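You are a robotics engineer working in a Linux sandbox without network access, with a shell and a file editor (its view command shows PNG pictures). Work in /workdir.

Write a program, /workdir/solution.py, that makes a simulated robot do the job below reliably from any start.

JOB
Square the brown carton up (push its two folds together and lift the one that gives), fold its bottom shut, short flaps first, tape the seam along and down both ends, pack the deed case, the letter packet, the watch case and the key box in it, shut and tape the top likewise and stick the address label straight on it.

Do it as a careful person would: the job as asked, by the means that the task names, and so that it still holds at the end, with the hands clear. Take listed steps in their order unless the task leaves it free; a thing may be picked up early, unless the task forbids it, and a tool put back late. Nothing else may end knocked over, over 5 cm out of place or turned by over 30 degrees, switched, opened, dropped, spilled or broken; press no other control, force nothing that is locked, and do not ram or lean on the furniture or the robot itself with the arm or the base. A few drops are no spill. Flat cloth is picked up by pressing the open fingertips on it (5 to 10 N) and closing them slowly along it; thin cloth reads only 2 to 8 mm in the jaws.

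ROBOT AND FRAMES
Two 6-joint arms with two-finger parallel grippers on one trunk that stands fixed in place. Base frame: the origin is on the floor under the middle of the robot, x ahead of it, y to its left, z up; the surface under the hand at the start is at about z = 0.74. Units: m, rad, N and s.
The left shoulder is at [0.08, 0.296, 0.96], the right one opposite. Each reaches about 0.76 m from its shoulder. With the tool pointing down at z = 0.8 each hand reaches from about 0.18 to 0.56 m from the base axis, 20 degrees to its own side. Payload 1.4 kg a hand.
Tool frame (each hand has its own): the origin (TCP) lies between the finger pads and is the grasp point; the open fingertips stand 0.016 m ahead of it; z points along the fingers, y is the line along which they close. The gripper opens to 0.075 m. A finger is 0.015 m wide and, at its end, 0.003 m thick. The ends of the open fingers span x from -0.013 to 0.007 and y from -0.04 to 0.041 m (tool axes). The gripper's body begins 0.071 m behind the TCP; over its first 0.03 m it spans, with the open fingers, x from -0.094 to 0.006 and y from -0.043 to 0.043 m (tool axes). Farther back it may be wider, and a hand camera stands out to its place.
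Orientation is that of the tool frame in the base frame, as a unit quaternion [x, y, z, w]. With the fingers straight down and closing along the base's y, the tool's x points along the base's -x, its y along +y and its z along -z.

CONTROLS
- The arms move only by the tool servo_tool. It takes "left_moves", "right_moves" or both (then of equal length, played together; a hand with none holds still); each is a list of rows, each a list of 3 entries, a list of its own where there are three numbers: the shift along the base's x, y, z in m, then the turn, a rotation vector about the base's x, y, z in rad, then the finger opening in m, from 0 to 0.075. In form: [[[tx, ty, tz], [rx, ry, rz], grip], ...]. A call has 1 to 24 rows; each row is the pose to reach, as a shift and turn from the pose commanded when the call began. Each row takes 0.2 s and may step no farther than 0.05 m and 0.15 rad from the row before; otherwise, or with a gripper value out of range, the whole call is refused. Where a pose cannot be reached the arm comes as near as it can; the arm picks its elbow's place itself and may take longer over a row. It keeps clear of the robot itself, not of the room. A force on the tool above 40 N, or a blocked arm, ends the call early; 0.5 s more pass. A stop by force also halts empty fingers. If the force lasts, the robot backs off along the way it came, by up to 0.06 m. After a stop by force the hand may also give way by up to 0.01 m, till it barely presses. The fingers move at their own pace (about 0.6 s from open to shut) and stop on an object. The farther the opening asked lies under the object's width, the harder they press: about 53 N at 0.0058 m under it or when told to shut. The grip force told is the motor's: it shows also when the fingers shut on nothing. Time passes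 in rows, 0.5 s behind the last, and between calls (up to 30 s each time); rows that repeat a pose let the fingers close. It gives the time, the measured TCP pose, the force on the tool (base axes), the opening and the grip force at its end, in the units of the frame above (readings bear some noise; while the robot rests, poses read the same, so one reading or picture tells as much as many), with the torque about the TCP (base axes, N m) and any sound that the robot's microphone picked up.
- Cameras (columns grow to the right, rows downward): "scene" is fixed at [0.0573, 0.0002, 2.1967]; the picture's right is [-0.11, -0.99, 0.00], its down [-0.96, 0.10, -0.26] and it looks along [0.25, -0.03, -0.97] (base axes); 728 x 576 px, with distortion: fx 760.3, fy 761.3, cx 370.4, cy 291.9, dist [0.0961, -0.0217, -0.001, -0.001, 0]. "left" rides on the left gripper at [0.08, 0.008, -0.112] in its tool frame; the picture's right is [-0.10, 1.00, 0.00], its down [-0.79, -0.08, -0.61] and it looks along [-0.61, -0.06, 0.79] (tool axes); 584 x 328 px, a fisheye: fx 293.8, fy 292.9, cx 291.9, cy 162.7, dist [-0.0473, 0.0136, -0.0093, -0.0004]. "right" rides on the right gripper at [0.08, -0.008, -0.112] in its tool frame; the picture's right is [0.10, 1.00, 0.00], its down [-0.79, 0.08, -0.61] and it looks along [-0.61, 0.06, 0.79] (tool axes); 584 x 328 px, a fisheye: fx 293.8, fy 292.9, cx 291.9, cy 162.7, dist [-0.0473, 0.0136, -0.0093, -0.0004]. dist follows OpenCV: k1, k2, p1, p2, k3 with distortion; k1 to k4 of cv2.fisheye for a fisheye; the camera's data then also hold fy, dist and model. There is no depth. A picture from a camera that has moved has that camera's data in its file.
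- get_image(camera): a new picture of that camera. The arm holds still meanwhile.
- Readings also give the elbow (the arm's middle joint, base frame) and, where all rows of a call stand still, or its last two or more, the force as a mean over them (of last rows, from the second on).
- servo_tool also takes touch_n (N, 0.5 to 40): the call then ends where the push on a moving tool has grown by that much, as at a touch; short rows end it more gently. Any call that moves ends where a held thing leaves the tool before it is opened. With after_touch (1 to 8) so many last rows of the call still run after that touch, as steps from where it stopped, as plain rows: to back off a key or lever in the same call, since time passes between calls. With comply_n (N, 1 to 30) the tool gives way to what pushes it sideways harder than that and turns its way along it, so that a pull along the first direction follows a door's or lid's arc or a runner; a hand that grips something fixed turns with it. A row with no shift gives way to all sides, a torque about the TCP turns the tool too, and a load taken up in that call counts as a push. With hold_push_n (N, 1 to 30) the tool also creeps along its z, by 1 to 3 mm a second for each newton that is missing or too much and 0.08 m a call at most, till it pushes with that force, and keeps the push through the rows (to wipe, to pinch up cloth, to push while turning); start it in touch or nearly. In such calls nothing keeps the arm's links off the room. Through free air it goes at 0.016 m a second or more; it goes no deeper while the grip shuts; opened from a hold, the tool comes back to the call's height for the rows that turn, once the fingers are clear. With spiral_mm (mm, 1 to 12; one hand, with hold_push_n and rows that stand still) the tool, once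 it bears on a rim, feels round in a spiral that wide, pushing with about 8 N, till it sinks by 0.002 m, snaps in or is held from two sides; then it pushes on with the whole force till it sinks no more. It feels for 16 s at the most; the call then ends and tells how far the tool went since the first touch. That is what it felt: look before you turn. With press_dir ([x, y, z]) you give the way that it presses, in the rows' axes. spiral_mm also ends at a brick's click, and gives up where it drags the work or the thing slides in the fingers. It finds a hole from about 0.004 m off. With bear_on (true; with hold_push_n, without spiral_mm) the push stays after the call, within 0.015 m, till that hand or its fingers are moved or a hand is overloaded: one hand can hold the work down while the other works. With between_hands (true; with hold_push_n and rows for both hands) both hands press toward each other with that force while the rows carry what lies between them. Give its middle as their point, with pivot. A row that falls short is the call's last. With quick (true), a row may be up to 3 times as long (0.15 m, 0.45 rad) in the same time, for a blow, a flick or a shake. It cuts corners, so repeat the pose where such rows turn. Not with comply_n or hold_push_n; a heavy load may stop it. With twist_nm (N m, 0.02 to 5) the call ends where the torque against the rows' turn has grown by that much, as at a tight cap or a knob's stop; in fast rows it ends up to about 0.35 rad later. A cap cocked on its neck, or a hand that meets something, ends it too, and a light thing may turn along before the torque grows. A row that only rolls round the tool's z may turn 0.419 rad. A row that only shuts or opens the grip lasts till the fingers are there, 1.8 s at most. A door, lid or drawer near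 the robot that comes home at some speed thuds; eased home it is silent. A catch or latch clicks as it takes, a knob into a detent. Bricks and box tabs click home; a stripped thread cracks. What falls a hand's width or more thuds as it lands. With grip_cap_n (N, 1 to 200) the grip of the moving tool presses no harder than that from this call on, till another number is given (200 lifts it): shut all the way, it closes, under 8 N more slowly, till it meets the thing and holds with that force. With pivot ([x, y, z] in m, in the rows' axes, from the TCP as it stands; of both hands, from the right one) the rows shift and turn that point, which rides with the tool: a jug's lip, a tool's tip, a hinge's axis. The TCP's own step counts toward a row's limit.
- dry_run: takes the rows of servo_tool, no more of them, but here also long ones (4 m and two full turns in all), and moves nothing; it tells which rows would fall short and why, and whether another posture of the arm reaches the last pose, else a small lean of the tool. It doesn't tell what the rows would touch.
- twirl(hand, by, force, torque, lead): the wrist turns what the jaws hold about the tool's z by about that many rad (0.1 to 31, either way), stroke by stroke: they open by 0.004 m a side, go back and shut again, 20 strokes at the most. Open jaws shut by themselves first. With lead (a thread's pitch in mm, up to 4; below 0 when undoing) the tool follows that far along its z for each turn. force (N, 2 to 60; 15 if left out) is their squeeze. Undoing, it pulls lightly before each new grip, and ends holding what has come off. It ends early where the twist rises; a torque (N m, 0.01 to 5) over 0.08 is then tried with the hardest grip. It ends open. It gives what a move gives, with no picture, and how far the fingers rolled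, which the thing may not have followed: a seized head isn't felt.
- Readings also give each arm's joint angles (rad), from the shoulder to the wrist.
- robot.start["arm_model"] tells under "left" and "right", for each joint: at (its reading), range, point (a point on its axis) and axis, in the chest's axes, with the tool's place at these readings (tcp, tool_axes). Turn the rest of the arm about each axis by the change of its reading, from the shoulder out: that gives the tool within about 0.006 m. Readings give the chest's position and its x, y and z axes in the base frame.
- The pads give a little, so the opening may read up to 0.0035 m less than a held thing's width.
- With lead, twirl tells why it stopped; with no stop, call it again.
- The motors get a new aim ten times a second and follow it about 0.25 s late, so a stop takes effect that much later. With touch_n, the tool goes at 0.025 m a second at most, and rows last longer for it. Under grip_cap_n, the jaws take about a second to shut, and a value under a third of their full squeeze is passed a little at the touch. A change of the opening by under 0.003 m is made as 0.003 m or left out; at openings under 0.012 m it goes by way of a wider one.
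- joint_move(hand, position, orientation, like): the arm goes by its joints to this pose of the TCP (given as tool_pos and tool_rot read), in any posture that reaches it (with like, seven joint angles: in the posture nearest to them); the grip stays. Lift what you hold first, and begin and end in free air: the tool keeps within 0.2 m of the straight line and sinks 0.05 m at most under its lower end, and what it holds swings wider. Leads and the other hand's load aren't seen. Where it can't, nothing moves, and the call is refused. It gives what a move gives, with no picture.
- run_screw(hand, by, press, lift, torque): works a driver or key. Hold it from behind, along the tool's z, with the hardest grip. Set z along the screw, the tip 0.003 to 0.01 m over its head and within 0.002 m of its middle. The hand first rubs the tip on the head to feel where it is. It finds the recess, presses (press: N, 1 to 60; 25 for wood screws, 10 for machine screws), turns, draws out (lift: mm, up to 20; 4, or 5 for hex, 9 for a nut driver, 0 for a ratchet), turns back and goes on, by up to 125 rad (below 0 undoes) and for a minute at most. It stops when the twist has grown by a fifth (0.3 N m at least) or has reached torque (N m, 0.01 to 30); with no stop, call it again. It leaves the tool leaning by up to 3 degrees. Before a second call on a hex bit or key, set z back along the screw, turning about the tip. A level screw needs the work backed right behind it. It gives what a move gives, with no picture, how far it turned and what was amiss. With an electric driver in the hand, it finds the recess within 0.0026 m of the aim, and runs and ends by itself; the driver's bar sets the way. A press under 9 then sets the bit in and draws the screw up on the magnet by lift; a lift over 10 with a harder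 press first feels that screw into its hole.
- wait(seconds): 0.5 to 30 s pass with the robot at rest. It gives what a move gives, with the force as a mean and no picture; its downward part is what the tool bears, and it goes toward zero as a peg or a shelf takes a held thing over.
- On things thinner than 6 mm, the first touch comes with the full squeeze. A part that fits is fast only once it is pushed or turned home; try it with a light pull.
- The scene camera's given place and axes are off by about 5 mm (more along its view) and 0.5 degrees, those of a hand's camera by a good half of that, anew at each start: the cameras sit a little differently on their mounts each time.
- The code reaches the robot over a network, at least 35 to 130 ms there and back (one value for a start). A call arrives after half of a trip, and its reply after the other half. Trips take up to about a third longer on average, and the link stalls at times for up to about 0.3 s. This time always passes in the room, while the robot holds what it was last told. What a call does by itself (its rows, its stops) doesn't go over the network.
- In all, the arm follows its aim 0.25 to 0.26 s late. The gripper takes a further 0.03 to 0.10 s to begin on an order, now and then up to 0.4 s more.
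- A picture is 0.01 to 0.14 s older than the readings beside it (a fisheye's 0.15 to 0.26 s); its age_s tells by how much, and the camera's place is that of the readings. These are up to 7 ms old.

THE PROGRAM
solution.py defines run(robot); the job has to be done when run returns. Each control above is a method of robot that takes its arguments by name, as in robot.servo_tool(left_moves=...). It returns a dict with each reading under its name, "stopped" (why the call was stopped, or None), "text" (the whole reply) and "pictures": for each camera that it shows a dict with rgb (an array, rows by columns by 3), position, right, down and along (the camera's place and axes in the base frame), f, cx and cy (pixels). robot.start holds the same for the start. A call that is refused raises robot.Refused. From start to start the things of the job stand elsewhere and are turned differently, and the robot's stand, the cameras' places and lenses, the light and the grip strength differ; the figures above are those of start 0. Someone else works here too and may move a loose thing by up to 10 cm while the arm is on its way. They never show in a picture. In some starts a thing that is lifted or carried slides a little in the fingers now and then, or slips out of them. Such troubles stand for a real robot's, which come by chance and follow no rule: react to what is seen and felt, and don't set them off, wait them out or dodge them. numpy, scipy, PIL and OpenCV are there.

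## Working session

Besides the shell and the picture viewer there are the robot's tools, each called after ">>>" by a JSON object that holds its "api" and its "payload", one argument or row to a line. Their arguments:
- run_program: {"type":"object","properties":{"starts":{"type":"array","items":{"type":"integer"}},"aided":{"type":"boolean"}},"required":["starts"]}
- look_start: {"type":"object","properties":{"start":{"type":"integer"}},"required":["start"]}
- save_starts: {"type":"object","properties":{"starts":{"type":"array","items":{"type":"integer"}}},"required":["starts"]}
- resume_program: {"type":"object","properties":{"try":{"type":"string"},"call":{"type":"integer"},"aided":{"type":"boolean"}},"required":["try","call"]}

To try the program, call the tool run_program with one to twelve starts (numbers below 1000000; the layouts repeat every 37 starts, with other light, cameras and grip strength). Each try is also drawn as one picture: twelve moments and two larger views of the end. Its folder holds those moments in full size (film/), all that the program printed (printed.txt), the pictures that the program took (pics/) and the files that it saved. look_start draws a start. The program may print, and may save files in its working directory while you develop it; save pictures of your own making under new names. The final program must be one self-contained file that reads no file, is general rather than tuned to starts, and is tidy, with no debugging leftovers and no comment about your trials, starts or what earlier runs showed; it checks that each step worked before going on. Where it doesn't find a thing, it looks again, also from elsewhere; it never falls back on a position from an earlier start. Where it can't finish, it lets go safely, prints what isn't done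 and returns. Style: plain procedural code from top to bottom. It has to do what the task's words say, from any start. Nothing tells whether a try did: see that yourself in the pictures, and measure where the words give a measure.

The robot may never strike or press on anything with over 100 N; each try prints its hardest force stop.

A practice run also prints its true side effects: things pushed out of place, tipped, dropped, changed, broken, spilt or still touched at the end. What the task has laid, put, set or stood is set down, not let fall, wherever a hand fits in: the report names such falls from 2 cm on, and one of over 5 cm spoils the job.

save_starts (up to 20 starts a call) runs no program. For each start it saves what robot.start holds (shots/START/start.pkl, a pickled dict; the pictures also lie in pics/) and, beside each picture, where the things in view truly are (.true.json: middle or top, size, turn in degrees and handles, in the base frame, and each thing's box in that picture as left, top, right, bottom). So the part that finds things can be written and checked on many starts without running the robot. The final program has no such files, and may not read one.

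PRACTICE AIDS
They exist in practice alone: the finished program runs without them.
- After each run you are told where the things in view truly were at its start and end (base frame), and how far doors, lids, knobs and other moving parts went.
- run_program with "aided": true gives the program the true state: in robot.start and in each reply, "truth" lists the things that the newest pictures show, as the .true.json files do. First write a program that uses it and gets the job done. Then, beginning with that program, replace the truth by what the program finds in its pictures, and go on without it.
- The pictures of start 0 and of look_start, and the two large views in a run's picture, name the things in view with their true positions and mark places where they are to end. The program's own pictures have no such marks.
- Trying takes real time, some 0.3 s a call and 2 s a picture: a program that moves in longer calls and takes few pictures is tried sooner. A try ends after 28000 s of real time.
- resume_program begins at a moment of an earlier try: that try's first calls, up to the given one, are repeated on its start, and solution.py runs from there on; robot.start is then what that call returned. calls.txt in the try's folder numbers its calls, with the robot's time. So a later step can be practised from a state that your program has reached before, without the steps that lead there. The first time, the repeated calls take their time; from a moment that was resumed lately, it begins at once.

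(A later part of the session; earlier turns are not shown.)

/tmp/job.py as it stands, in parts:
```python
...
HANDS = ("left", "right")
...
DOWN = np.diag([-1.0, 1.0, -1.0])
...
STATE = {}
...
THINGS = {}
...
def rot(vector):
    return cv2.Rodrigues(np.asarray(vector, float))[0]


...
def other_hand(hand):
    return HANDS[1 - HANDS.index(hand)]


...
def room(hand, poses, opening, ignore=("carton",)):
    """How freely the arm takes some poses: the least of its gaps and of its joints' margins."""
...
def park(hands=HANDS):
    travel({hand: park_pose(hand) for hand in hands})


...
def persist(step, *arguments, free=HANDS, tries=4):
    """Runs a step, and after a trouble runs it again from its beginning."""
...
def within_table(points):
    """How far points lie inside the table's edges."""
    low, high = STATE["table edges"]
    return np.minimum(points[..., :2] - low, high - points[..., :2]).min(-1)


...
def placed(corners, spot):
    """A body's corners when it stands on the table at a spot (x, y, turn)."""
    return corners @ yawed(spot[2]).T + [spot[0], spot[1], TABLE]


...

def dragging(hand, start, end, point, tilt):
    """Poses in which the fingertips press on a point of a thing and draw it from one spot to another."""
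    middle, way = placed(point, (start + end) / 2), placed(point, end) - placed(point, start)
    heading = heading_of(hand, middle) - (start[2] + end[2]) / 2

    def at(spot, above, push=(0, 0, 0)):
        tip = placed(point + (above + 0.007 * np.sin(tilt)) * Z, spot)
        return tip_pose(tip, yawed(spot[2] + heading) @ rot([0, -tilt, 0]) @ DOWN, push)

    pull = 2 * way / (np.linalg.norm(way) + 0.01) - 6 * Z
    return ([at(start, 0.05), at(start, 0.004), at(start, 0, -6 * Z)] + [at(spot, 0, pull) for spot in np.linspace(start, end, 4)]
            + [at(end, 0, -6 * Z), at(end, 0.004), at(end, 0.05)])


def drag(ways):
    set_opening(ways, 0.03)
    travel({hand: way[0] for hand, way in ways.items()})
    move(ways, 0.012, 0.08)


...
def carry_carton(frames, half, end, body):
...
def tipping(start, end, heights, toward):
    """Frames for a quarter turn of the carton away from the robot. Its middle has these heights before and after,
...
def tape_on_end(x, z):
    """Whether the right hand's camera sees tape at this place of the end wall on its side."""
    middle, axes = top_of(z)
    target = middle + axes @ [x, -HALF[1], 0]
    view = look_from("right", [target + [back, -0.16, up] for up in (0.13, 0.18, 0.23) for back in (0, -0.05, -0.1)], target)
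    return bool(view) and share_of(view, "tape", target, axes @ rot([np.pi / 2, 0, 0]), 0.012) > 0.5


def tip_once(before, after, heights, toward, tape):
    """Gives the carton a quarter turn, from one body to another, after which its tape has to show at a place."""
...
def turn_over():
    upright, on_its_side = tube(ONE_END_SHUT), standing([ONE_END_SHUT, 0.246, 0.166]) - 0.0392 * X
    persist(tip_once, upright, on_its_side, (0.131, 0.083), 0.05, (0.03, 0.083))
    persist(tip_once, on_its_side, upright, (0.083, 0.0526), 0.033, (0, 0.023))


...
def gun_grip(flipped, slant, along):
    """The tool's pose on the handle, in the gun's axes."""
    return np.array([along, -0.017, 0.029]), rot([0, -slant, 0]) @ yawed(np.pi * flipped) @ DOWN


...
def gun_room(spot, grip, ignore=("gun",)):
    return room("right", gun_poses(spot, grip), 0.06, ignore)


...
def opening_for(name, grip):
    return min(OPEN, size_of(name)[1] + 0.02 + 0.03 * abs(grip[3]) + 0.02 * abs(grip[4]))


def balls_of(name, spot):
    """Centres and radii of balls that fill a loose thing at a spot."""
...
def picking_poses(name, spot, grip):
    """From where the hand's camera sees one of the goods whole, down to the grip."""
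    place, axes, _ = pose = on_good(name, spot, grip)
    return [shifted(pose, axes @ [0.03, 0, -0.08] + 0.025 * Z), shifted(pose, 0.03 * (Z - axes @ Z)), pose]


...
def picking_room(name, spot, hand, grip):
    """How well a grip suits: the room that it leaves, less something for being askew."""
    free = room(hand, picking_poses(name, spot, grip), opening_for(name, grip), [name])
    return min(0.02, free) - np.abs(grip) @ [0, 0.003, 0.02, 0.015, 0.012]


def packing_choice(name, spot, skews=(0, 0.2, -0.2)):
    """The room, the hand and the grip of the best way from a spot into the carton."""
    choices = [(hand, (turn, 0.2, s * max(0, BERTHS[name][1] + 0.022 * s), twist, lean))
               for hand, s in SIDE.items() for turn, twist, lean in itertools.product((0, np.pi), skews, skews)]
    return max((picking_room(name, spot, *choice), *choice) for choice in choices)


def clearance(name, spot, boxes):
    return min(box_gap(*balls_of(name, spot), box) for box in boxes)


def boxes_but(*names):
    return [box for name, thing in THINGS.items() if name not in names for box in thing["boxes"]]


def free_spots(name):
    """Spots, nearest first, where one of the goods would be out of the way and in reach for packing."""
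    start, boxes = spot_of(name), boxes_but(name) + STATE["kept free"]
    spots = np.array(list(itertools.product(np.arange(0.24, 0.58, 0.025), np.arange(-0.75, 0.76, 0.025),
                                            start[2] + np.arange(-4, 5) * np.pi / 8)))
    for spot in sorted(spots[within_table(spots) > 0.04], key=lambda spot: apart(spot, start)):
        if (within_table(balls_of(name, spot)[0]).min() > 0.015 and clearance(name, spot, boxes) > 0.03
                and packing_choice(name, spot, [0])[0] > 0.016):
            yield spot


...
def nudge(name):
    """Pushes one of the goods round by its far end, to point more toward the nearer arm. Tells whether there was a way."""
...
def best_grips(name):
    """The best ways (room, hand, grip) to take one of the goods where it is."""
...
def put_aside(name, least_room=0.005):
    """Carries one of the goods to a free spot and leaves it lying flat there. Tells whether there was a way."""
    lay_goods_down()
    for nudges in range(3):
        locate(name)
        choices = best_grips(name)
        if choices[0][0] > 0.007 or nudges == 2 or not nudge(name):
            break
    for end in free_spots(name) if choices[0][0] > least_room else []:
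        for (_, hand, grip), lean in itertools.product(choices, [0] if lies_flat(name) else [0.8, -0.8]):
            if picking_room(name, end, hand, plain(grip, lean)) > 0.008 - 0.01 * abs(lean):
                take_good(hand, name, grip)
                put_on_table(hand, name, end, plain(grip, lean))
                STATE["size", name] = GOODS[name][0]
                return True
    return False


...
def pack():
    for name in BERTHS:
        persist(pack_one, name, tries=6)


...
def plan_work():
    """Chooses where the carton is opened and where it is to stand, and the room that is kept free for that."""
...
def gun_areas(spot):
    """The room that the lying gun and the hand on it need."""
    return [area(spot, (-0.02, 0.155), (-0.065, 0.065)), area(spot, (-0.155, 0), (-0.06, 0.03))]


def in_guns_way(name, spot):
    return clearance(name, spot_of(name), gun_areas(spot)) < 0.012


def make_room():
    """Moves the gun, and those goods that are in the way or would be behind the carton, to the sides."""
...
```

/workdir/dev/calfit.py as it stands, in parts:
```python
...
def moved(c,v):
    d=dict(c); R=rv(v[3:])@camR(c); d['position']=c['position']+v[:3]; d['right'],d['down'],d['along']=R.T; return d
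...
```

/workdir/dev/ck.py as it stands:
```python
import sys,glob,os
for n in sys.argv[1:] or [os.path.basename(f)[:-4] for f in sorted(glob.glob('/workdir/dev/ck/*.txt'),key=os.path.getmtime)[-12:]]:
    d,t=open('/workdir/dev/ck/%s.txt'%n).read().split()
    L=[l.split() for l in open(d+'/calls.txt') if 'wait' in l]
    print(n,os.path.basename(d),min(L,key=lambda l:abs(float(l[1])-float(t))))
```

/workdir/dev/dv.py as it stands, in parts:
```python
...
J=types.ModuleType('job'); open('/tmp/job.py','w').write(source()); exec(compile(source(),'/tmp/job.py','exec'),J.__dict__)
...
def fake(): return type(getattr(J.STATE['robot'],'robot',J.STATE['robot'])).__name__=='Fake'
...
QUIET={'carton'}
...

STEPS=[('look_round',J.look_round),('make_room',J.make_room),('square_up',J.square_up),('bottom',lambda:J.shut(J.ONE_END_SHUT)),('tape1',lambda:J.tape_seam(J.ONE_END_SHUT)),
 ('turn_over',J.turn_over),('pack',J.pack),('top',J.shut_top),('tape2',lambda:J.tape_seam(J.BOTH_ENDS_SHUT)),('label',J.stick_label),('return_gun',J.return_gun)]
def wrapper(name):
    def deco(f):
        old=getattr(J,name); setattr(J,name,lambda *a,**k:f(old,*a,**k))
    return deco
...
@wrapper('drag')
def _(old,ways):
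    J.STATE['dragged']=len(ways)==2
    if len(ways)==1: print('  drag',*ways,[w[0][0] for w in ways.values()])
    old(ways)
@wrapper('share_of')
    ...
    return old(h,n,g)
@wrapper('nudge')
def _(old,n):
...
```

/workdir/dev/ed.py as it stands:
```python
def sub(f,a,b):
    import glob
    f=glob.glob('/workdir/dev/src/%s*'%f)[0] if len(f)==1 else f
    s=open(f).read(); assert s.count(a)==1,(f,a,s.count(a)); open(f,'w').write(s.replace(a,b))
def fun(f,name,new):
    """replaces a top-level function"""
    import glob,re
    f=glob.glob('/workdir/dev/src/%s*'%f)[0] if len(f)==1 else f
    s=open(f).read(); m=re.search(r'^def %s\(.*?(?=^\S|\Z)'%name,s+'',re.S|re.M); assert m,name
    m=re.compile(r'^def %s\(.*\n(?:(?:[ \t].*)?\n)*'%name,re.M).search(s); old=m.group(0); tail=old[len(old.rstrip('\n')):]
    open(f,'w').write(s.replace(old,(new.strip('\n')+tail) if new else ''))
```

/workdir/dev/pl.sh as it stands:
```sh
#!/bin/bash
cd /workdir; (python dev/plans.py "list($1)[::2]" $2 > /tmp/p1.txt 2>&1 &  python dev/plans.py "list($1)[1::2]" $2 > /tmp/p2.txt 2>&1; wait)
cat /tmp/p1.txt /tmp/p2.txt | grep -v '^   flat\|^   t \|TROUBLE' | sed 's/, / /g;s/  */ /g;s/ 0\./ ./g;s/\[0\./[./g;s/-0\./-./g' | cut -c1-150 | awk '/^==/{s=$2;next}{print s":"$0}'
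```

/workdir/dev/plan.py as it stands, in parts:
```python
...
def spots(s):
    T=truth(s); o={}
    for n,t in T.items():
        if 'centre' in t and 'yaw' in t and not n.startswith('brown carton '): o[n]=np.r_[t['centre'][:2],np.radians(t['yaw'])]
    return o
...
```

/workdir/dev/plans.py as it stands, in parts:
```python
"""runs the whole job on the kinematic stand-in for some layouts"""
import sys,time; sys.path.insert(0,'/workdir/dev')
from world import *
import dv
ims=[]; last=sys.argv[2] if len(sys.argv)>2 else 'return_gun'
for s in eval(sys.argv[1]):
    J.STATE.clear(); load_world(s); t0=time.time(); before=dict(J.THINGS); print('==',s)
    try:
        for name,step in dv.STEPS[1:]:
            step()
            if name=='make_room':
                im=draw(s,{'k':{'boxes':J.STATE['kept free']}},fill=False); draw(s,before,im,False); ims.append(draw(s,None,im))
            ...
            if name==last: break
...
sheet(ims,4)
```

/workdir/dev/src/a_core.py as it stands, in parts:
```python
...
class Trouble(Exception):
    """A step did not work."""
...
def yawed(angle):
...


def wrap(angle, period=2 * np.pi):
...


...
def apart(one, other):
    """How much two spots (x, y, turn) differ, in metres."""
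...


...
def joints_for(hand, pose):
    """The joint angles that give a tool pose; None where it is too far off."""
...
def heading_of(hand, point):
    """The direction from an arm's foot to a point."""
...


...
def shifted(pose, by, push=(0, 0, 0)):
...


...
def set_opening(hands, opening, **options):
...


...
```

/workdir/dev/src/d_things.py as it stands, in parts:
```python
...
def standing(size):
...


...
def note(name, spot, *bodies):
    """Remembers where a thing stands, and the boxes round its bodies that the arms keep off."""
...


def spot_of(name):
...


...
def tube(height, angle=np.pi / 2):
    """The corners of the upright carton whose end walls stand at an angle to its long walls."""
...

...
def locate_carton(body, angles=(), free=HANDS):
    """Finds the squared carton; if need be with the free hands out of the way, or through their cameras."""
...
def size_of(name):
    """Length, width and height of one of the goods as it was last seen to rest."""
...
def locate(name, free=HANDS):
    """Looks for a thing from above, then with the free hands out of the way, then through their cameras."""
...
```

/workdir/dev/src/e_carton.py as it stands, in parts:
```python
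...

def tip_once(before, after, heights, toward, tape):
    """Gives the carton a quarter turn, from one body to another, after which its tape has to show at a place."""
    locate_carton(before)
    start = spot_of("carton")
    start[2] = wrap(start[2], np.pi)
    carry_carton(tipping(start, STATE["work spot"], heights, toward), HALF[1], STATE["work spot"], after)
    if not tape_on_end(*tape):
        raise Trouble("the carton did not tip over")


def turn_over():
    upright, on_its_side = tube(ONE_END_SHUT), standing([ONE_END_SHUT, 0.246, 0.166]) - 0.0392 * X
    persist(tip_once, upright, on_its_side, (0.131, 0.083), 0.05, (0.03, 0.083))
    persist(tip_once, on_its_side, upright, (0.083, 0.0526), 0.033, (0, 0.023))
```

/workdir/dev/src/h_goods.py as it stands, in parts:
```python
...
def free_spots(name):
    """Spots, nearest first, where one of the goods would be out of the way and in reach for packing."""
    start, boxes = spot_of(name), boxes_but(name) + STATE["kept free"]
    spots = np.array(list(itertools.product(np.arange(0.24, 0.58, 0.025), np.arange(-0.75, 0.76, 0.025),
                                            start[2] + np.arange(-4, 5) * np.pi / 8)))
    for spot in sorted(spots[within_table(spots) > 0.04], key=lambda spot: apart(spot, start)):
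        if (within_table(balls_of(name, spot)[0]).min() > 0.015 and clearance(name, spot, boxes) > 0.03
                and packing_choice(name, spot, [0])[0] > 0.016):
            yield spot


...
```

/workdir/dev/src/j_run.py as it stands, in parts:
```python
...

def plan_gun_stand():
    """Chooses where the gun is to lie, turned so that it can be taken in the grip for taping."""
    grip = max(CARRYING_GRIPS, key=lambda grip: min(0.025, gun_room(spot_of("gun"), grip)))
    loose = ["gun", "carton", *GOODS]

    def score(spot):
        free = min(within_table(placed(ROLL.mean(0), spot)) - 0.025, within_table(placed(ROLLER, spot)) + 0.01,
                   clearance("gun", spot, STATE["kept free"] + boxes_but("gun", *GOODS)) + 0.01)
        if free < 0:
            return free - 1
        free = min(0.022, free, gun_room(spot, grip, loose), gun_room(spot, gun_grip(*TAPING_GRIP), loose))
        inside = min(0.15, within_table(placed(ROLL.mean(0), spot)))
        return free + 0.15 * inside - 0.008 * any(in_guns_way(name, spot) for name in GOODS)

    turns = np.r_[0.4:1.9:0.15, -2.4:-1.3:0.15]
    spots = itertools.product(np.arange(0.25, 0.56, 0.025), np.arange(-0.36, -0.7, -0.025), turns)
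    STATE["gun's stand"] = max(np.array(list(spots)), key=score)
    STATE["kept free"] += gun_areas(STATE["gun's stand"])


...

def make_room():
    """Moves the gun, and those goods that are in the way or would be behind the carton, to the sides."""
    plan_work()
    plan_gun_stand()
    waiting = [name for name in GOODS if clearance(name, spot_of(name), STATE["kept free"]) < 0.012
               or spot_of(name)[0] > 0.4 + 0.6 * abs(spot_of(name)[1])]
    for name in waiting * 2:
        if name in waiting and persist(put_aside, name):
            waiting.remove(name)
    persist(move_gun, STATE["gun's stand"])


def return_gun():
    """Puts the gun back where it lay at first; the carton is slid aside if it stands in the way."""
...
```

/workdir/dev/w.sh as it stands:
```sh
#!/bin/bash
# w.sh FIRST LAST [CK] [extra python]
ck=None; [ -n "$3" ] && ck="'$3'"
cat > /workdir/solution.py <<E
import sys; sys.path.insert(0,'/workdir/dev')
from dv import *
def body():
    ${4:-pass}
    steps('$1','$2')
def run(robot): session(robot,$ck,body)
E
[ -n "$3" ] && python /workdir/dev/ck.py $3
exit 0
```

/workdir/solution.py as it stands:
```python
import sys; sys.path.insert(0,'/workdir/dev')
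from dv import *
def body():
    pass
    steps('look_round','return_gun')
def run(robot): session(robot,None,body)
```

```bash
cd /workdir; cat dev/ed.py; cat dev/world.py | head -70; python - <<'E'
import sys; sys.path.insert(0,'dev')
from ed import *
fun('j','plan_gun_stand','''def gun_stand(movable):
    """Where the gun is best laid, turned so that it can be taken in the grip for taping, if some goods can be moved."""
    grip = max(CARRYING_GRIPS, key=lambda grip: min(0.025, gun_room(spot_of("gun"), grip)))
    loose = ["gun", "carton", *movable]

    def score(spot):
        free = min(within_table(placed(ROLL.mean(0), spot)) - 0.025, within_table(placed(ROLLER, spot)) + 0.01,
                   clearance("gun", spot, STATE["kept free"] + boxes_but("gun", *movable)) + 0.01)
        if free < 0:
            return free - 1
        free = min(0.022, free, gun_room(spot, grip, loose), gun_room(spot, gun_grip(*TAPING_GRIP), loose))
        inside = min(0.15, within_table(placed(ROLL.mean(0), spot)))
        return free + 0.15 * inside - 0.012 * any(in_guns_way(name, spot) for name in movable)

    turns = np.r_[0.4:1.9:0.15, -2.4:-1.3:0.15]
    return max(np.array(list(itertools.product(np.arange(0.25, 0.56, 0.025), np.arange(-0.36, -0.7, -0.025), turns))), key=score)
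''')
fun('j','make_room','''def make_room():
    """Moves the gun, and those goods that are in the way or would be behind the carton, to the sides."""
    plan_work()
    stand = STATE["gun's stand"] = gun_stand(GOODS)
    waiting = [name for name in GOODS if clearance(name, spot_of(name), STATE["kept free"] + gun_areas(stand)) < 0.012
               or spot_of(name)[0] > 0.4 + 0.6 * abs(spot_of(name)[1])]
    for name in waiting * 2:
        if name in waiting and persist(put_aside, name):
            waiting.remove(name)
    if any(in_guns_way(name, stand) for name in waiting):
        STATE["gun's stand"] = gun_stand([])
    persist(move_gun, STATE["gun's stand"])
''')
sub('h','''boxes_but(name) + STATE["kept free"]''','''boxes_but(name) + STATE["kept free"] + gun_areas(STATE["gun's stand"])''')
fun('e','tip_once','''def tip_once(before, after, end, heights, toward, tape):
    """Gives the carton a quarter turn, from one body to another, after which its tape has to show at a place."""
    locate_carton(before)
    start = spot_of("carton")
    start[2] = wrap(start[2], np.pi)
    carry_carton(tipping(start, end, heights, toward), HALF[1], end, after)
    if not tape_on_end(*tape):
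        raise Trouble("the carton did not tip over")
''')
fun('e','turn_over','''def turn_over():
    upright, on_its_side = tube(ONE_END_SHUT), standing([ONE_END_SHUT, 0.246, 0.166]) - 0.0392 * X
    work = STATE["work spot"]
    roomy = work + max(0, 0.405 - work[0]) * (X - 1.5 * Y)
    persist(turn_to, roomy + round(spot_of("carton")[2] / np.pi) * np.pi * Z, ONE_END_SHUT)
    persist(tip_once, upright, on_its_side, roomy, (0.131, 0.083), 0.05, (0.03, 0.083))
    persist(tip_once, on_its_side, upright, work, (0.083, 0.0526), 0.033, (0, 0.023))
''')
E
grep -n plan_gun_stand dev/*.py; dev/pl.sh 'range(37)'
```

```text
def sub(f,a,b):
    import glob
    f=glob.glob('/workdir/dev/src/%s*'%f)[0] if len(f)==1 else f
    s=open(f).read(); assert s.count(a)==1,(f,a,s.count(a)); open(f,'w').write(s.replace(a,b))
def fun(f,name,new):
    """replaces a top-level function"""
    import glob,re
    f=glob.glob('/workdir/dev/src/%s*'%f)[0] if len(f)==1 else f
    s=open(f).read(); m=re.search(r'^def %s\(.*?(?=^\S|\Z)'%name,s+'',re.S|re.M); assert m,name
    m=re.compile(r'^def %s\(.*\n(?:(?:[ \t].*)?\n)*'%name,re.M).search(s); old=m.group(0); tail=old[len(old.rstrip('\n')):]
    open(f,'w').write(s.replace(old,(new.strip('\n')+tail) if new else ''))
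"""layouts from the truth, and a drawing of THINGS"""
import sys,pickle; sys.path.insert(0,'/workdir/dev')
from dv import *
import fake as F, cv2
from layouts import truth
from PIL import Image
def build(s):
    f=F.Fake(s); J.STATE.clear(); J.begin(f); v=J.view_of('scene',f.start['pictures']['scene']); J.find_table(v); J.find_poster(v); T=truth(s); miss=[]
    for n,(size,_) in J.GOODS.items():
        if n in T: J.note(n,[*T[n]['centre'][:2],rad(T[n]['yaw'])],J.standing(size))
        elif not J.find_good(n,[v]): miss.append(n)
    t=T['address label']; J.note('feeder',[*t['centre'][:2],J.wrap(rad(t['yaw']+90))],J.standing(J.FEEDER)+.026*X,J.standing([*J.LABEL,.0002])+J.FEEDER*Z)
    if 'brown carton' in T: t=T['brown carton']; J.note('carton',[*t['centre'][:2],J.wrap(rad(t['yaw']+90))],J.FLAT)
    else: J.find_lying_carton(v)
    if 'red tape gun' in T: t=T['red tape gun']; J.note_gun([*t['centre'][:2],rad(t['yaw'])])
    else:
        c=J.spot_of('carton'); g=np.array([J.STATE['table edges'][0,0]+.21,c[1]-.3,.05])
        while J.clearance('gun',g,J.THINGS['carton']['boxes'])<.025: g[1]-=.005
        J.note_gun(g)
    return dict(J.THINGS),J.STATE['table edges'],miss
def load_world(s):
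    T,E,_=pickle.load(open('/workdir/dev/worlds.pkl','rb'))[s]; f=F.Fake(s); start(f); J.THINGS.update(T); J.STATE['table edges']=E; return f
K=300
def px(p): return (np.stack([.8-p[...,1],.95-p[...,0]],-1)*K).astype(np.int32)
COL={'carton':(200,160,90),'gun':(255,90,0),'feeder':(0,0,0),'poster':(255,255,255),'deed case':(150,0,30),'letter packet':(255,150,220),'watch case':(0,0,255),'key box':(0,110,0)}
def draw(tag,things=None,im=None,fill=True):
    if im is None:
        im=np.full((int(.85*K),int(1.6*K),3),90,np.uint8); a,b=px(J.STATE['table edges']); cv2.rectangle(im,a,b,(130,180,170),-1); cv2.putText(im,str(tag),(3,15),0,.5,(255,255,0),1)
        cv2.drawMarker(im,px(np.array([.41,0])),(255,0,255),0,8)
    for n,t in (things or J.THINGS).items():
        for m,A,h in t['boxes']:
            q=px(m+np.array([[-1,-1,0],[-1,1,0],[1,1,0],[1,-1,0]])*h@A.T)
            cv2.fillPoly(im,[q],COL.get(n,(255,0,255))) if fill else cv2.polylines(im,[q],True,COL.get(n,(255,0,255)),2)
    cv2.drawMarker(im,px(np.array([.41,0])),(255,0,255),0,8)
    return im
def sheet(ims,cols=4):
    ims=ims+[ims[0]*0]*(-len(ims)%cols); Image.fromarray(np.vstack([np.hstack(ims[i:i+cols]) for i in range(0,len(ims),cols)])).save('/workdir/v/a.png')
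if __name__=='__main__':
    W=[];ims=[]; K=200
    for s in range(37):
        W.append(build(s)); ims.append(draw(s))
        if W[-1][2]: print(s,W[-1][2])
    pickle.dump(W,open('/workdir/dev/worlds.pkl','wb')); sheet(ims,6)
2: nudge key box [ .695 .185 -1.92 ] True
2: WARN {('r' 'deed case'): (-.003 0 5)} make_room:1937 move_gun:1524 take_gun:1431
4: aside deed case [ .449 -.537 2.234] False
4: aside deed case [ .449 -.537 2.234] False
6: take deed case r [ .507 -.528 -2.758] [ 3.142 .2 -.007 . . ] room .005 
8: aside deed case [ .641 -.36 -3.054] False
8: aside deed case [ .641 -.36 -3.054] False
8: aside deed case [ .641 -.36 -3.054] False
8: !! t350 pack_one the deed case cannot be taken as it lies pack_one:1769
12: WARN {('l' 'feeder'): (-.01 6 36)} tape_seam:1566 turn_to:1181 carry_carton:1148
14: WARN {('l' 'feeder'): (-.003 5 36)} tape_seam:1566 turn_to:1181 carry_carton:1148
26: WARN {('l' 'feeder'): (-.01 9 36)} tape_seam:1566 turn_to:1181 carry_carton:1148
34: nudge key box [ .658 .178 -1.99 ] False
34: aside key box [ .658 .178 -1.99 ] False
34: nudge key box [ .658 .178 -1.99 ] False
34: aside key box [ .658 .178 -1.99 ] False
11: take key box l [ .496 .358 -1.292] [ 3.142 .2 .021 . -.2 ] room .006 
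13: WARN {('l' 'feeder'): (-.002 5 36)} tape_seam:1566 turn_to:1181 carry_carton:1148
15: aside deed case [ .462 -.43 -2.827] False
15: nudge watch case [ .744 .251 -.908] False
15: aside watch case [ .744 .251 -.908] False
15: aside deed case [ .462 -.43 -2.827] False
15: nudge watch case [ .744 .251 -.908] False
15: aside watch case [ .744 .251 -.908] False
15: nudge watch case [ .744 .251 -.908] True
15: nudge watch case [ .756 .25 -.49 ] True
15: take key box l [ .563 .326 -3.124] [3.142 .2 .021 . .2 ] room .008 
17: WARN {('l' 'feeder'): (-.01 14 36)} tape_seam:1566 turn_to:1181 carry_carton:1148
19: take key box l [.429 .348 1.344] [3.142 .2 .021 .2 .2 ] room .008 
23: aside deed case [ .626 -.471 -.82 ] False
23: !! t355 pack_one the deed case cannot be taken as it lies pack_one:1769
25: nudge key box [ .713 -.055 -1.292] True
25: nudge key box [ .724 -.051 -2.037] True
25: aside key box [ .713 -.055 -1.292] False
25: nudge key box [ .735 -.047 -2.41 ] False
25: aside key box [ .735 -.047 -2.41 ] False
25: aside deed case [ .61 -.494 1.885] False
25: !! t376 pack_one the deed case cannot be taken as it lies pack_one:1769
27: aside deed case [ .532 -.335 .262] False
27: nudge key box [.368 .365 1.239] True
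27: nudge key box [.38 .367 .724] True
27: take key box l [.391 .37 .466] [ . . -.015 . -.25 ] room .005 
27: aside deed case [ .532 -.335 .262] False
29: WARN {('l' 'feeder'): (-.01 12 36)} tape_seam:1566 turn_to:1181 carry_carton:1148
33: WARN {('l' 'feeder'): (-.002 7 8)} ake_room:1933 put_aside:1746 put_on_table:1658 put_good:1649
35: aside deed case [ .458 -.566 2.496] False
35: aside deed case [ .458 -.566 2.496] False
35: WARN {('l' 'feeder'): (-.01 6 36)} tape_seam:1566 turn_to:1181 carry_carton:1148
```

```bash
cd /workdir; python - <<'E'
import sys; sys.path.insert(0,'dev')
from ed import *
fun('h','pack','''def pack():
    STATE["kept free"] = STATE["kept free"][-1:]
    for name in BERTHS:
        persist(pack_one, name, tries=6)
''')
E
python dev/plans.py '[2,4,8,15,23,25,27,34]' pack 2>&1 | grep -v '^   t ' | sed 's/, / /g;s/  */ /g;s/ 0\./ ./g;s/\[0\./[./g;s/-0\./-./g' | cut -c1-150
```

```text
== 2
 nudge key box [ .695 .185 -1.92 ] True
 WARN {('r' 'deed case'): (-.003 0 5)} make_room:1938 move_gun:1524 take_gun:1431
 flat [.45 .046 . ] work [.405 . . ] gun [ .425 -.485 1.15 ] .041
== 4
 aside deed case [ .449 -.537 2.234] False
 aside deed case [ .449 -.537 2.234] False
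 flat [ .45 -.02 . ] work [.405 . . ] gun [ .325 -.66 .4 ] .040
== 8
 aside deed case [ .641 -.36 -3.054] False
 aside deed case [ .641 -.36 -3.054] False
 flat [.45 .1 . ] work [.42 . . ] gun [ .45 -.46 1.3 ] .034
 aside deed case [ .641 -.36 -3.054] False
 !! t350 pack_one the deed case cannot be taken as it lies pack_one:1769
 TROUBLE pack the deed case cannot be taken as it lies
== 15
 aside deed case [ .462 -.43 -2.827] False
 nudge watch case [ .744 .251 -.908] False
 aside watch case [ .744 .251 -.908] False
 aside deed case [ .462 -.43 -2.827] False
 nudge watch case [ .744 .251 -.908] False
 aside watch case [ .744 .251 -.908] False
 flat [.45 .1 . ] work [.429 . . ] gun [ .5 -.535 .7 ] .019
 nudge watch case [ .744 .251 -.908] True
 nudge watch case [ .756 .25 -.49 ] True
 take key box l [ .563 .326 -3.124] [3.142 .2 .021 . .2 ] room .008 
== 23
 flat [.45 .1 . ] work [.419 . . ] gun [ .475 -.41 1. ] .034
== 25
 nudge key box [ .713 -.055 -1.292] True
 nudge key box [ .724 -.051 -2.037] True
 aside key box [ .713 -.055 -1.292] False
 nudge key box [ .735 -.047 -2.41 ] False
 aside key box [ .735 -.047 -2.41 ] False
 flat [.45 .038 . ] work [.411 . . ] gun [ .425 -.56 .55 ] .023
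 nudge key box [ .735 -.047 -2.41 ] False
 aside key box [ .735 -.047 -2.41 ] False
 !! t498 pack_one the key box cannot be taken as it lies pack_one:1769
 TROUBLE pack the key box cannot be taken as it lies
== 27
 aside deed case [ .532 -.335 .262] False
 nudge key box [.368 .365 1.239] True
 nudge key box [.38 .367 .724] True
 take key box l [.391 .37 .466] [ . . -.015 . -.25 ] room .005 
 aside deed case [ .532 -.335 .262] False
 flat [.45 .1 . ] work [.426 . . ] gun [ .525 -.46 .85 ] .023
== 34
 nudge key box [ .658 .178 -1.99 ] False
 aside key box [ .658 .178 -1.99 ] False
 nudge key box [ .658 .178 -1.99 ] False
 aside key box [ .658 .178 -1.99 ] False
 flat [.45 .03 . ] work [.405 . . ] gun [ .375 -.585 .85 ] .037
```

View /workdir/v/a.png

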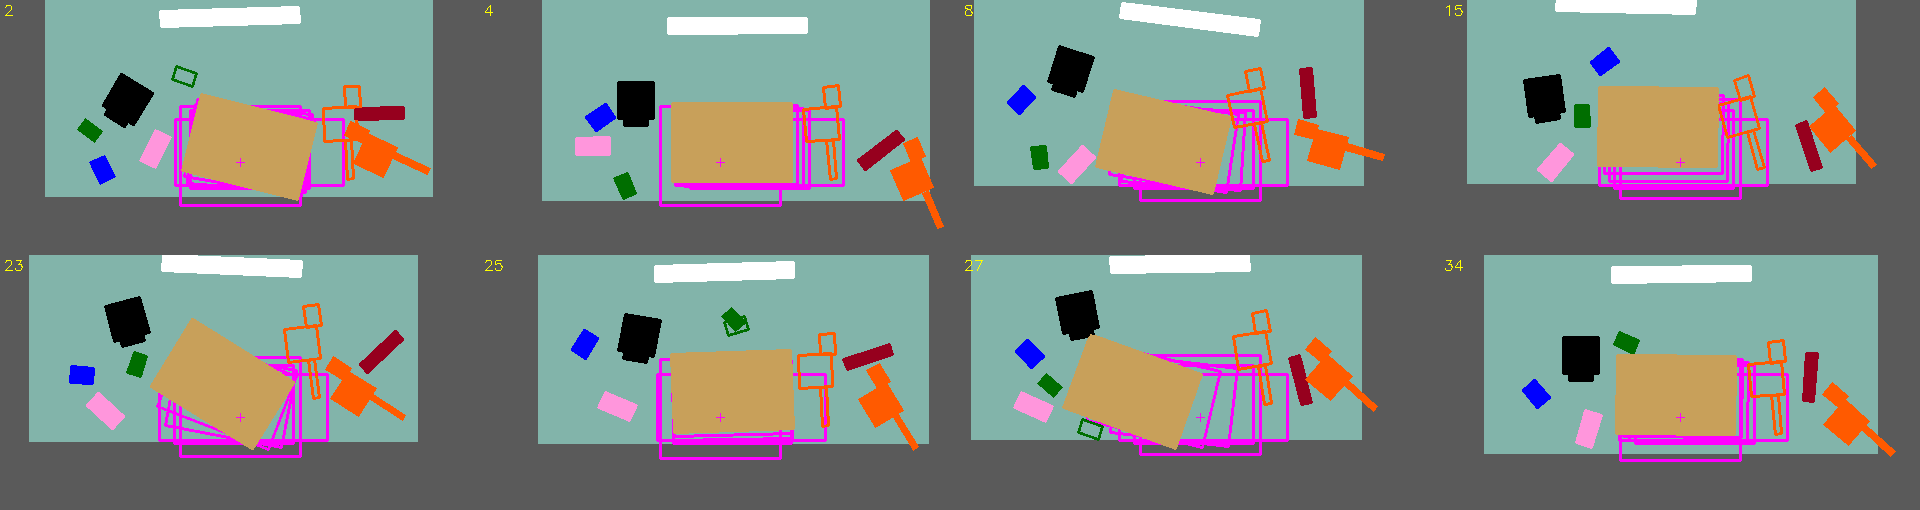

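```bash
cd /workdir; python - <<'E'
import sys; sys.path.insert(0,'dev')
from ed import *
sub('h','''STATE["kept free"] = STATE["kept free"][-1:]''','''STATE["kept free"] = []''')
fun('h','nudge','''def draw_near(name):
    """Draws one of the goods toward the nearer arm and turns it to point that way. Tells whether there was a way."""
    spot = spot_of(name)
    hand = HANDS[int(spot[1] < 0)]
    heading = heading_of(hand, spot)
    off = wrap(spot[2] - heading, np.pi)
    spot[2], point = heading + off, yawed(-off) @ [0.007, 0, size_of(name)[2]]
    strokes = itertools.product((0.1, 0.06, 0.03, 0.015), (1, 0.7, 0.4, 0), (0, 0.6, -0.6))
    for length, share, aside in sorted(strokes, key=lambda stroke: -stroke[0] - 0.07 * stroke[1] * abs(off)):
        end = spot - length * yawed(heading + aside) @ X - share * off * Z
        if clearance(name, end, boxes_but(name)) < 0.012:
            continue
        for tilt, roll in itertools.product((0.2, 0.5, 0.7, 0.85, 0.95, 1.1, 1.2), [0] if share else [0, 1.3, -1.3]):
            way = dragging(hand, spot, end, point, tilt, roll)
            if room(hand, way, 0.015, [name]) > 0.005:
                park([other_hand(hand)])
                drag({hand: way}, 0 if roll else 0.015)
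                return True
    return False
''')
sub('h','''    for nudges in range(3):
        locate(name)
        choices = best_grips(name)
        if choices[0][0] > 0.007 or nudges == 2 or not nudge(name):''','''    for strokes in range(4):
        locate(name)
        choices = best_grips(name)
        if choices[0][0] > 0.007 or strokes == 3 or not draw_near(name):''')
sub('h','''    free = room(hand, picking_poses(name, spot, grip), opening_for(name, grip), [name])
''','''    poses = picking_poses(name, spot, grip)
    if joints_for(hand, shifted(poses[-1], 0.015 * yawed(heading_of(hand, spot)) @ X)) is None:
        return -1.0
    free = room(hand, poses, opening_for(name, grip), [name])
''')
sub('h','''    for spot in sorted(spots[within_table(spots) > 0.04], key=lambda spot: apart(spot, start)):
        if (within_table(balls_of(name, spot)[0]).min() > 0.015 and clearance(name, spot, boxes) > 0.03
                and packing_choice(name, spot, [0])[0] > 0.016):
''','''    spots = sorted(spots[within_table(spots) > 0.04], key=lambda spot: apart(spot, start))
    for gap, spot in itertools.product((0.03, 0.016), spots):
        if (within_table(balls_of(name, spot)[0]).min() > 0.015 and clearance(name, spot, boxes) > gap
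                and packing_choice(name, spot, [0])[0] > gap / 2):
''')
sub('e','def dragging(hand, start, end, point, tilt):','def dragging(hand, start, end, point, tilt, roll=0.0):')
sub('e','rot([0, -tilt, 0]) @ DOWN, push)','rot([0, -tilt, 0]) @ DOWN @ yawed(roll), push)')
sub('e','''def drag(ways):
    set_opening(ways, 0.03)''','''def drag(ways, opening=0.03):
    set_opening(ways, opening)''')
s=open('dev/dv.py').read()
s=s[:s.index("@wrapper('nudge')")]+'''@wrapper('dragging')
def _(old,h,a,b,p,*k): J.STATE['stroke']=(b-a,k); return old(h,a,b,p,*k)
@wrapper('draw_near')
def _(old,n):
    a=J.spot_of(n); QUIET.add(n); r=old(n); QUIET.discard(n); print('  draw',n,a,r and J.STATE['stroke'])
    if r and fake(): J.note(n,a+J.STATE['stroke'][0],J.THINGS[n]['body'])
    return r
'''
s=s.replace('''def _(old,ways):
    J.STATE['dragged']=len(ways)==2
    if len(ways)==1: print('  drag',*ways,[w[0][0] for w in ways.values()])
    old(ways)''','''def _(old,ways,*a):
    J.STATE['dragged']=len(ways)==2
    old(ways,*a)''')
open('dev/dv.py','w').write(s)
E
dev/pl.sh '[2,4,8,15,23,25,27,34]' pack
```

```text
2: draw key box [ .695 .185 -1.92 ] (array([-.098 .018 -.56 ]) (0.7 0))
2: WARN {('r' 'deed case'): (-.003 0 5)} make_room:1943 move_gun:1524 take_gun:1431
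8: aside deed case [ .641 -.36 -3.054] False
8: aside deed case [ .641 -.36 -3.054] False
27: aside deed case [ .532 -.335 .262] False
27: draw key box [.368 .365 1.239] (array([-.041 -.043 -1.031]) (0.2 0))
27: aside deed case [ .532 -.335 .262] False
15: aside deed case [ .462 -.43 -2.827] False
15: draw watch case [ .744 .251 -.908] (array([-.047 .037 . ]) (0.85 -1.3))
15: draw watch case [ .697 .288 -.908] (array([-.049 .035 .889]) (0.7 0))
15: draw watch case [ .648 .323 -.018] False
15: aside watch case [ .744 .251 -.908] False
15: aside deed case [ .462 -.43 -2.827] False
15: draw watch case [ .648 .323 -.018] False
15: aside watch case [ .648 .323 -.018] False
15: take key box l [ .563 .326 -3.124] [3.142 .2 .021 . .2 ] room .008 
25: draw key box [ .713 -.055 -1.292] (array([-.034 -.049 . ]) (0.85 1.3))
25: draw key box [ .679 -.104 -1.292] (array([-.009 -.012 -.617]) (0.85 0))
25: draw key box [ .669 -.116 -1.909] False
25: aside key box [ .713 -.055 -1.292] False
25: draw key box [ .669 -.116 -1.909] False
25: aside key box [ .669 -.116 -1.909] False
34: draw key box [ .658 .178 -1.99 ] False
34: aside key box [ .658 .178 -1.99 ] False
34: draw key box [ .658 .178 -1.99 ] False
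34: aside key box [ .658 .178 -1.99 ] False
```

```bash
cd /workdir; cat > dev/solo.sh <<'E'
#!/bin/bash
cd /workdir; cat dev/src/*.py | grep -v '^ *STATE\["fit"\] = ' > solution.py; python -m pyflakes solution.py 2>/dev/null; python -c "import ast;ast.parse(open('solution.py').read())"; wc -l solution.py
E
chmod +x dev/solo.sh; dev/solo.sh
```

```text
1993 solution.py
```

>>> {"api": "run_program", "payload": {
  "starts": [73]
}}

```text
start 73: the program ran to its end; ended at 201 s after 120 calls; force stops 0; side effects: none; picture: runs/104_start73/film.png
truly, at the start (base frame, m): brown carton middle [0.434, 0.166, 0.742], turned -100.0 degrees; deed case middle [0.474, -0.37, 0.758], turned -39.0 degrees; brown carton inside top [0.39, 0.174, 0.823], turned -100.0 degrees; letter packet middle [0.293, 0.429, 0.752], turned -104.0 degrees; watch case middle [0.303, 0.592, 0.756], turned 78.0 degrees; key box middle [0.4, 0.414, 0.753], turned -67.0 degrees; address label middle [0.579, 0.429, 0.815], turned -61.0 degrees; red tape gun middle [0.508, -0.207, 0.769], turned -5.0 degrees; brown carton right wall middle [0.398, -0.031, 0.745], turned to 2.0 degrees (shut 90.0, open 0.0); brown carton right bottom flap middle [0.312, -0.015, 0.745], turned to -0.0 degrees (shut 90.0, open 0.0); brown carton right top flap middle [0.484, -0.046, 0.745], turned to -0.0 degrees (shut 90.0, open 0.0); brown carton back wall middle [0.405, 0.009, 0.751], turned to 178.0 degrees (shut 90.0, open 0.0); brown carton back bottom flap middle [0.315, 0.025, 0.751], turned to 0.0 degrees (shut 90.0, open 0.0); brown carton back top flap middle [0.495, -0.008, 0.751], turned to 0.0 degrees (shut 90.0, open 0.0)
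truly, at the end (base frame, m): brown carton middle [0.317, -0.011, 0.871], turned -58.0 degrees; deed case middle [0.474, -0.37, 0.758], turned -39.0 degrees; brown carton inside top [0.386, 0.032, 0.916], turned -58.0 degrees; letter packet middle [0.293, 0.429, 0.752], turned -104.0 degrees; watch case middle [0.303, 0.592, 0.756], turned 78.0 degrees; key box middle [0.4, 0.414, 0.753], turned -67.0 degrees; address label middle [0.579, 0.429, 0.815], turned -61.0 degrees; red tape gun middle [0.299, -0.478, 0.769], turned 41.0 degrees
truly, parts that move: brown carton right wall turns from 90 (shut) to 0 (open) degrees: 2 at the start, 2 to 91.4 on the way, 44.6 at the end; brown carton right bottom flap turns from 90 (shut) to 0 (open) degrees: -0 at the start, -1.1 to -0 on the way, -1.1 at the end; brown carton right top flap turns from 90 (shut) to 0 (open) degrees: -0 at the start, -0 to 0.1 on the way, 0.1 at the end; brown carton back wall turns from 90 (shut) to 0 (open) degrees: 178 at the start, 88.6 to 178 on the way, 135.4 at the end; brown carton back bottom flap turns from 90 (shut) to 0 (open) degrees: 0 at the start, -2.8 to 3.6 on the way, 0.9 at the end; brown carton back top flap turns from 90 (shut) to 0 (open) degrees: 0 at the start, 0 to 0.1 on the way, 0.1 at the end; brown carton left bottom flap turns from 90 (shut) to 0 (open) degrees: 0 at the start, 0 to 0.2 on the way, 0.2 at the end; brown carton front bottom flap turns from 90 (shut) to 0 (open) degrees: 0 at the start, 0 to 0.3 on the way, 0.3 at the end
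Stopped because the carton is not to be made out. Not done: square the carton up, fold the bottom shut, tape the bottom, turn the carton over, pack the goods, fold the top shut, tape the top, stick the label on, put the tape gun back.
```

```bash
cd /workdir; tail -32 runs/104_start73/calls.txt | cut -c1-170; ls runs/104_start73/pics | tail -12
```

```text
89 148.9 s get_image
90 150.2 s servo_tool
91 156.1 s servo_tool
92 157.8 s servo_tool
93 158.8 s servo_tool
94 161.5 s servo_tool
95 162.3 s servo_tool
96 167.7 s servo_tool
97 169.0 s servo_tool
98 170.3 s servo_tool
99 172.4 s servo_tool
100 173.8 s servo_tool
101 175.8 s servo_tool
102 181.0 s servo_tool
103 181.1 s get_image
104 182.2 s servo_tool
105 183.6 s servo_tool
106 184.5 s servo_tool
107 185.9 s servo_tool
108 187.1 s servo_tool
109 187.2 s get_image
110 188.3 s servo_tool
111 190.0 s servo_tool
112 191.3 s servo_tool
113 192.8 s servo_tool
114 193.9 s servo_tool
115 194.1 s get_image
116 195.2 s servo_tool
117 196.9 s servo_tool
118 198.2 s servo_tool
119 199.9 s servo_tool
120 201.0 s servo_tool
094_scene.json
094_scene.png
095_right.json
095_right.png
106_scene.json
106_scene.png
123_scene.json
123_scene.png
129_scene.json
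129_scene.png
135_scene.json
135_scene.png
```

```bash
cd /workdir; dev/w.sh look_round return_gun
```

```text
(no output)
```

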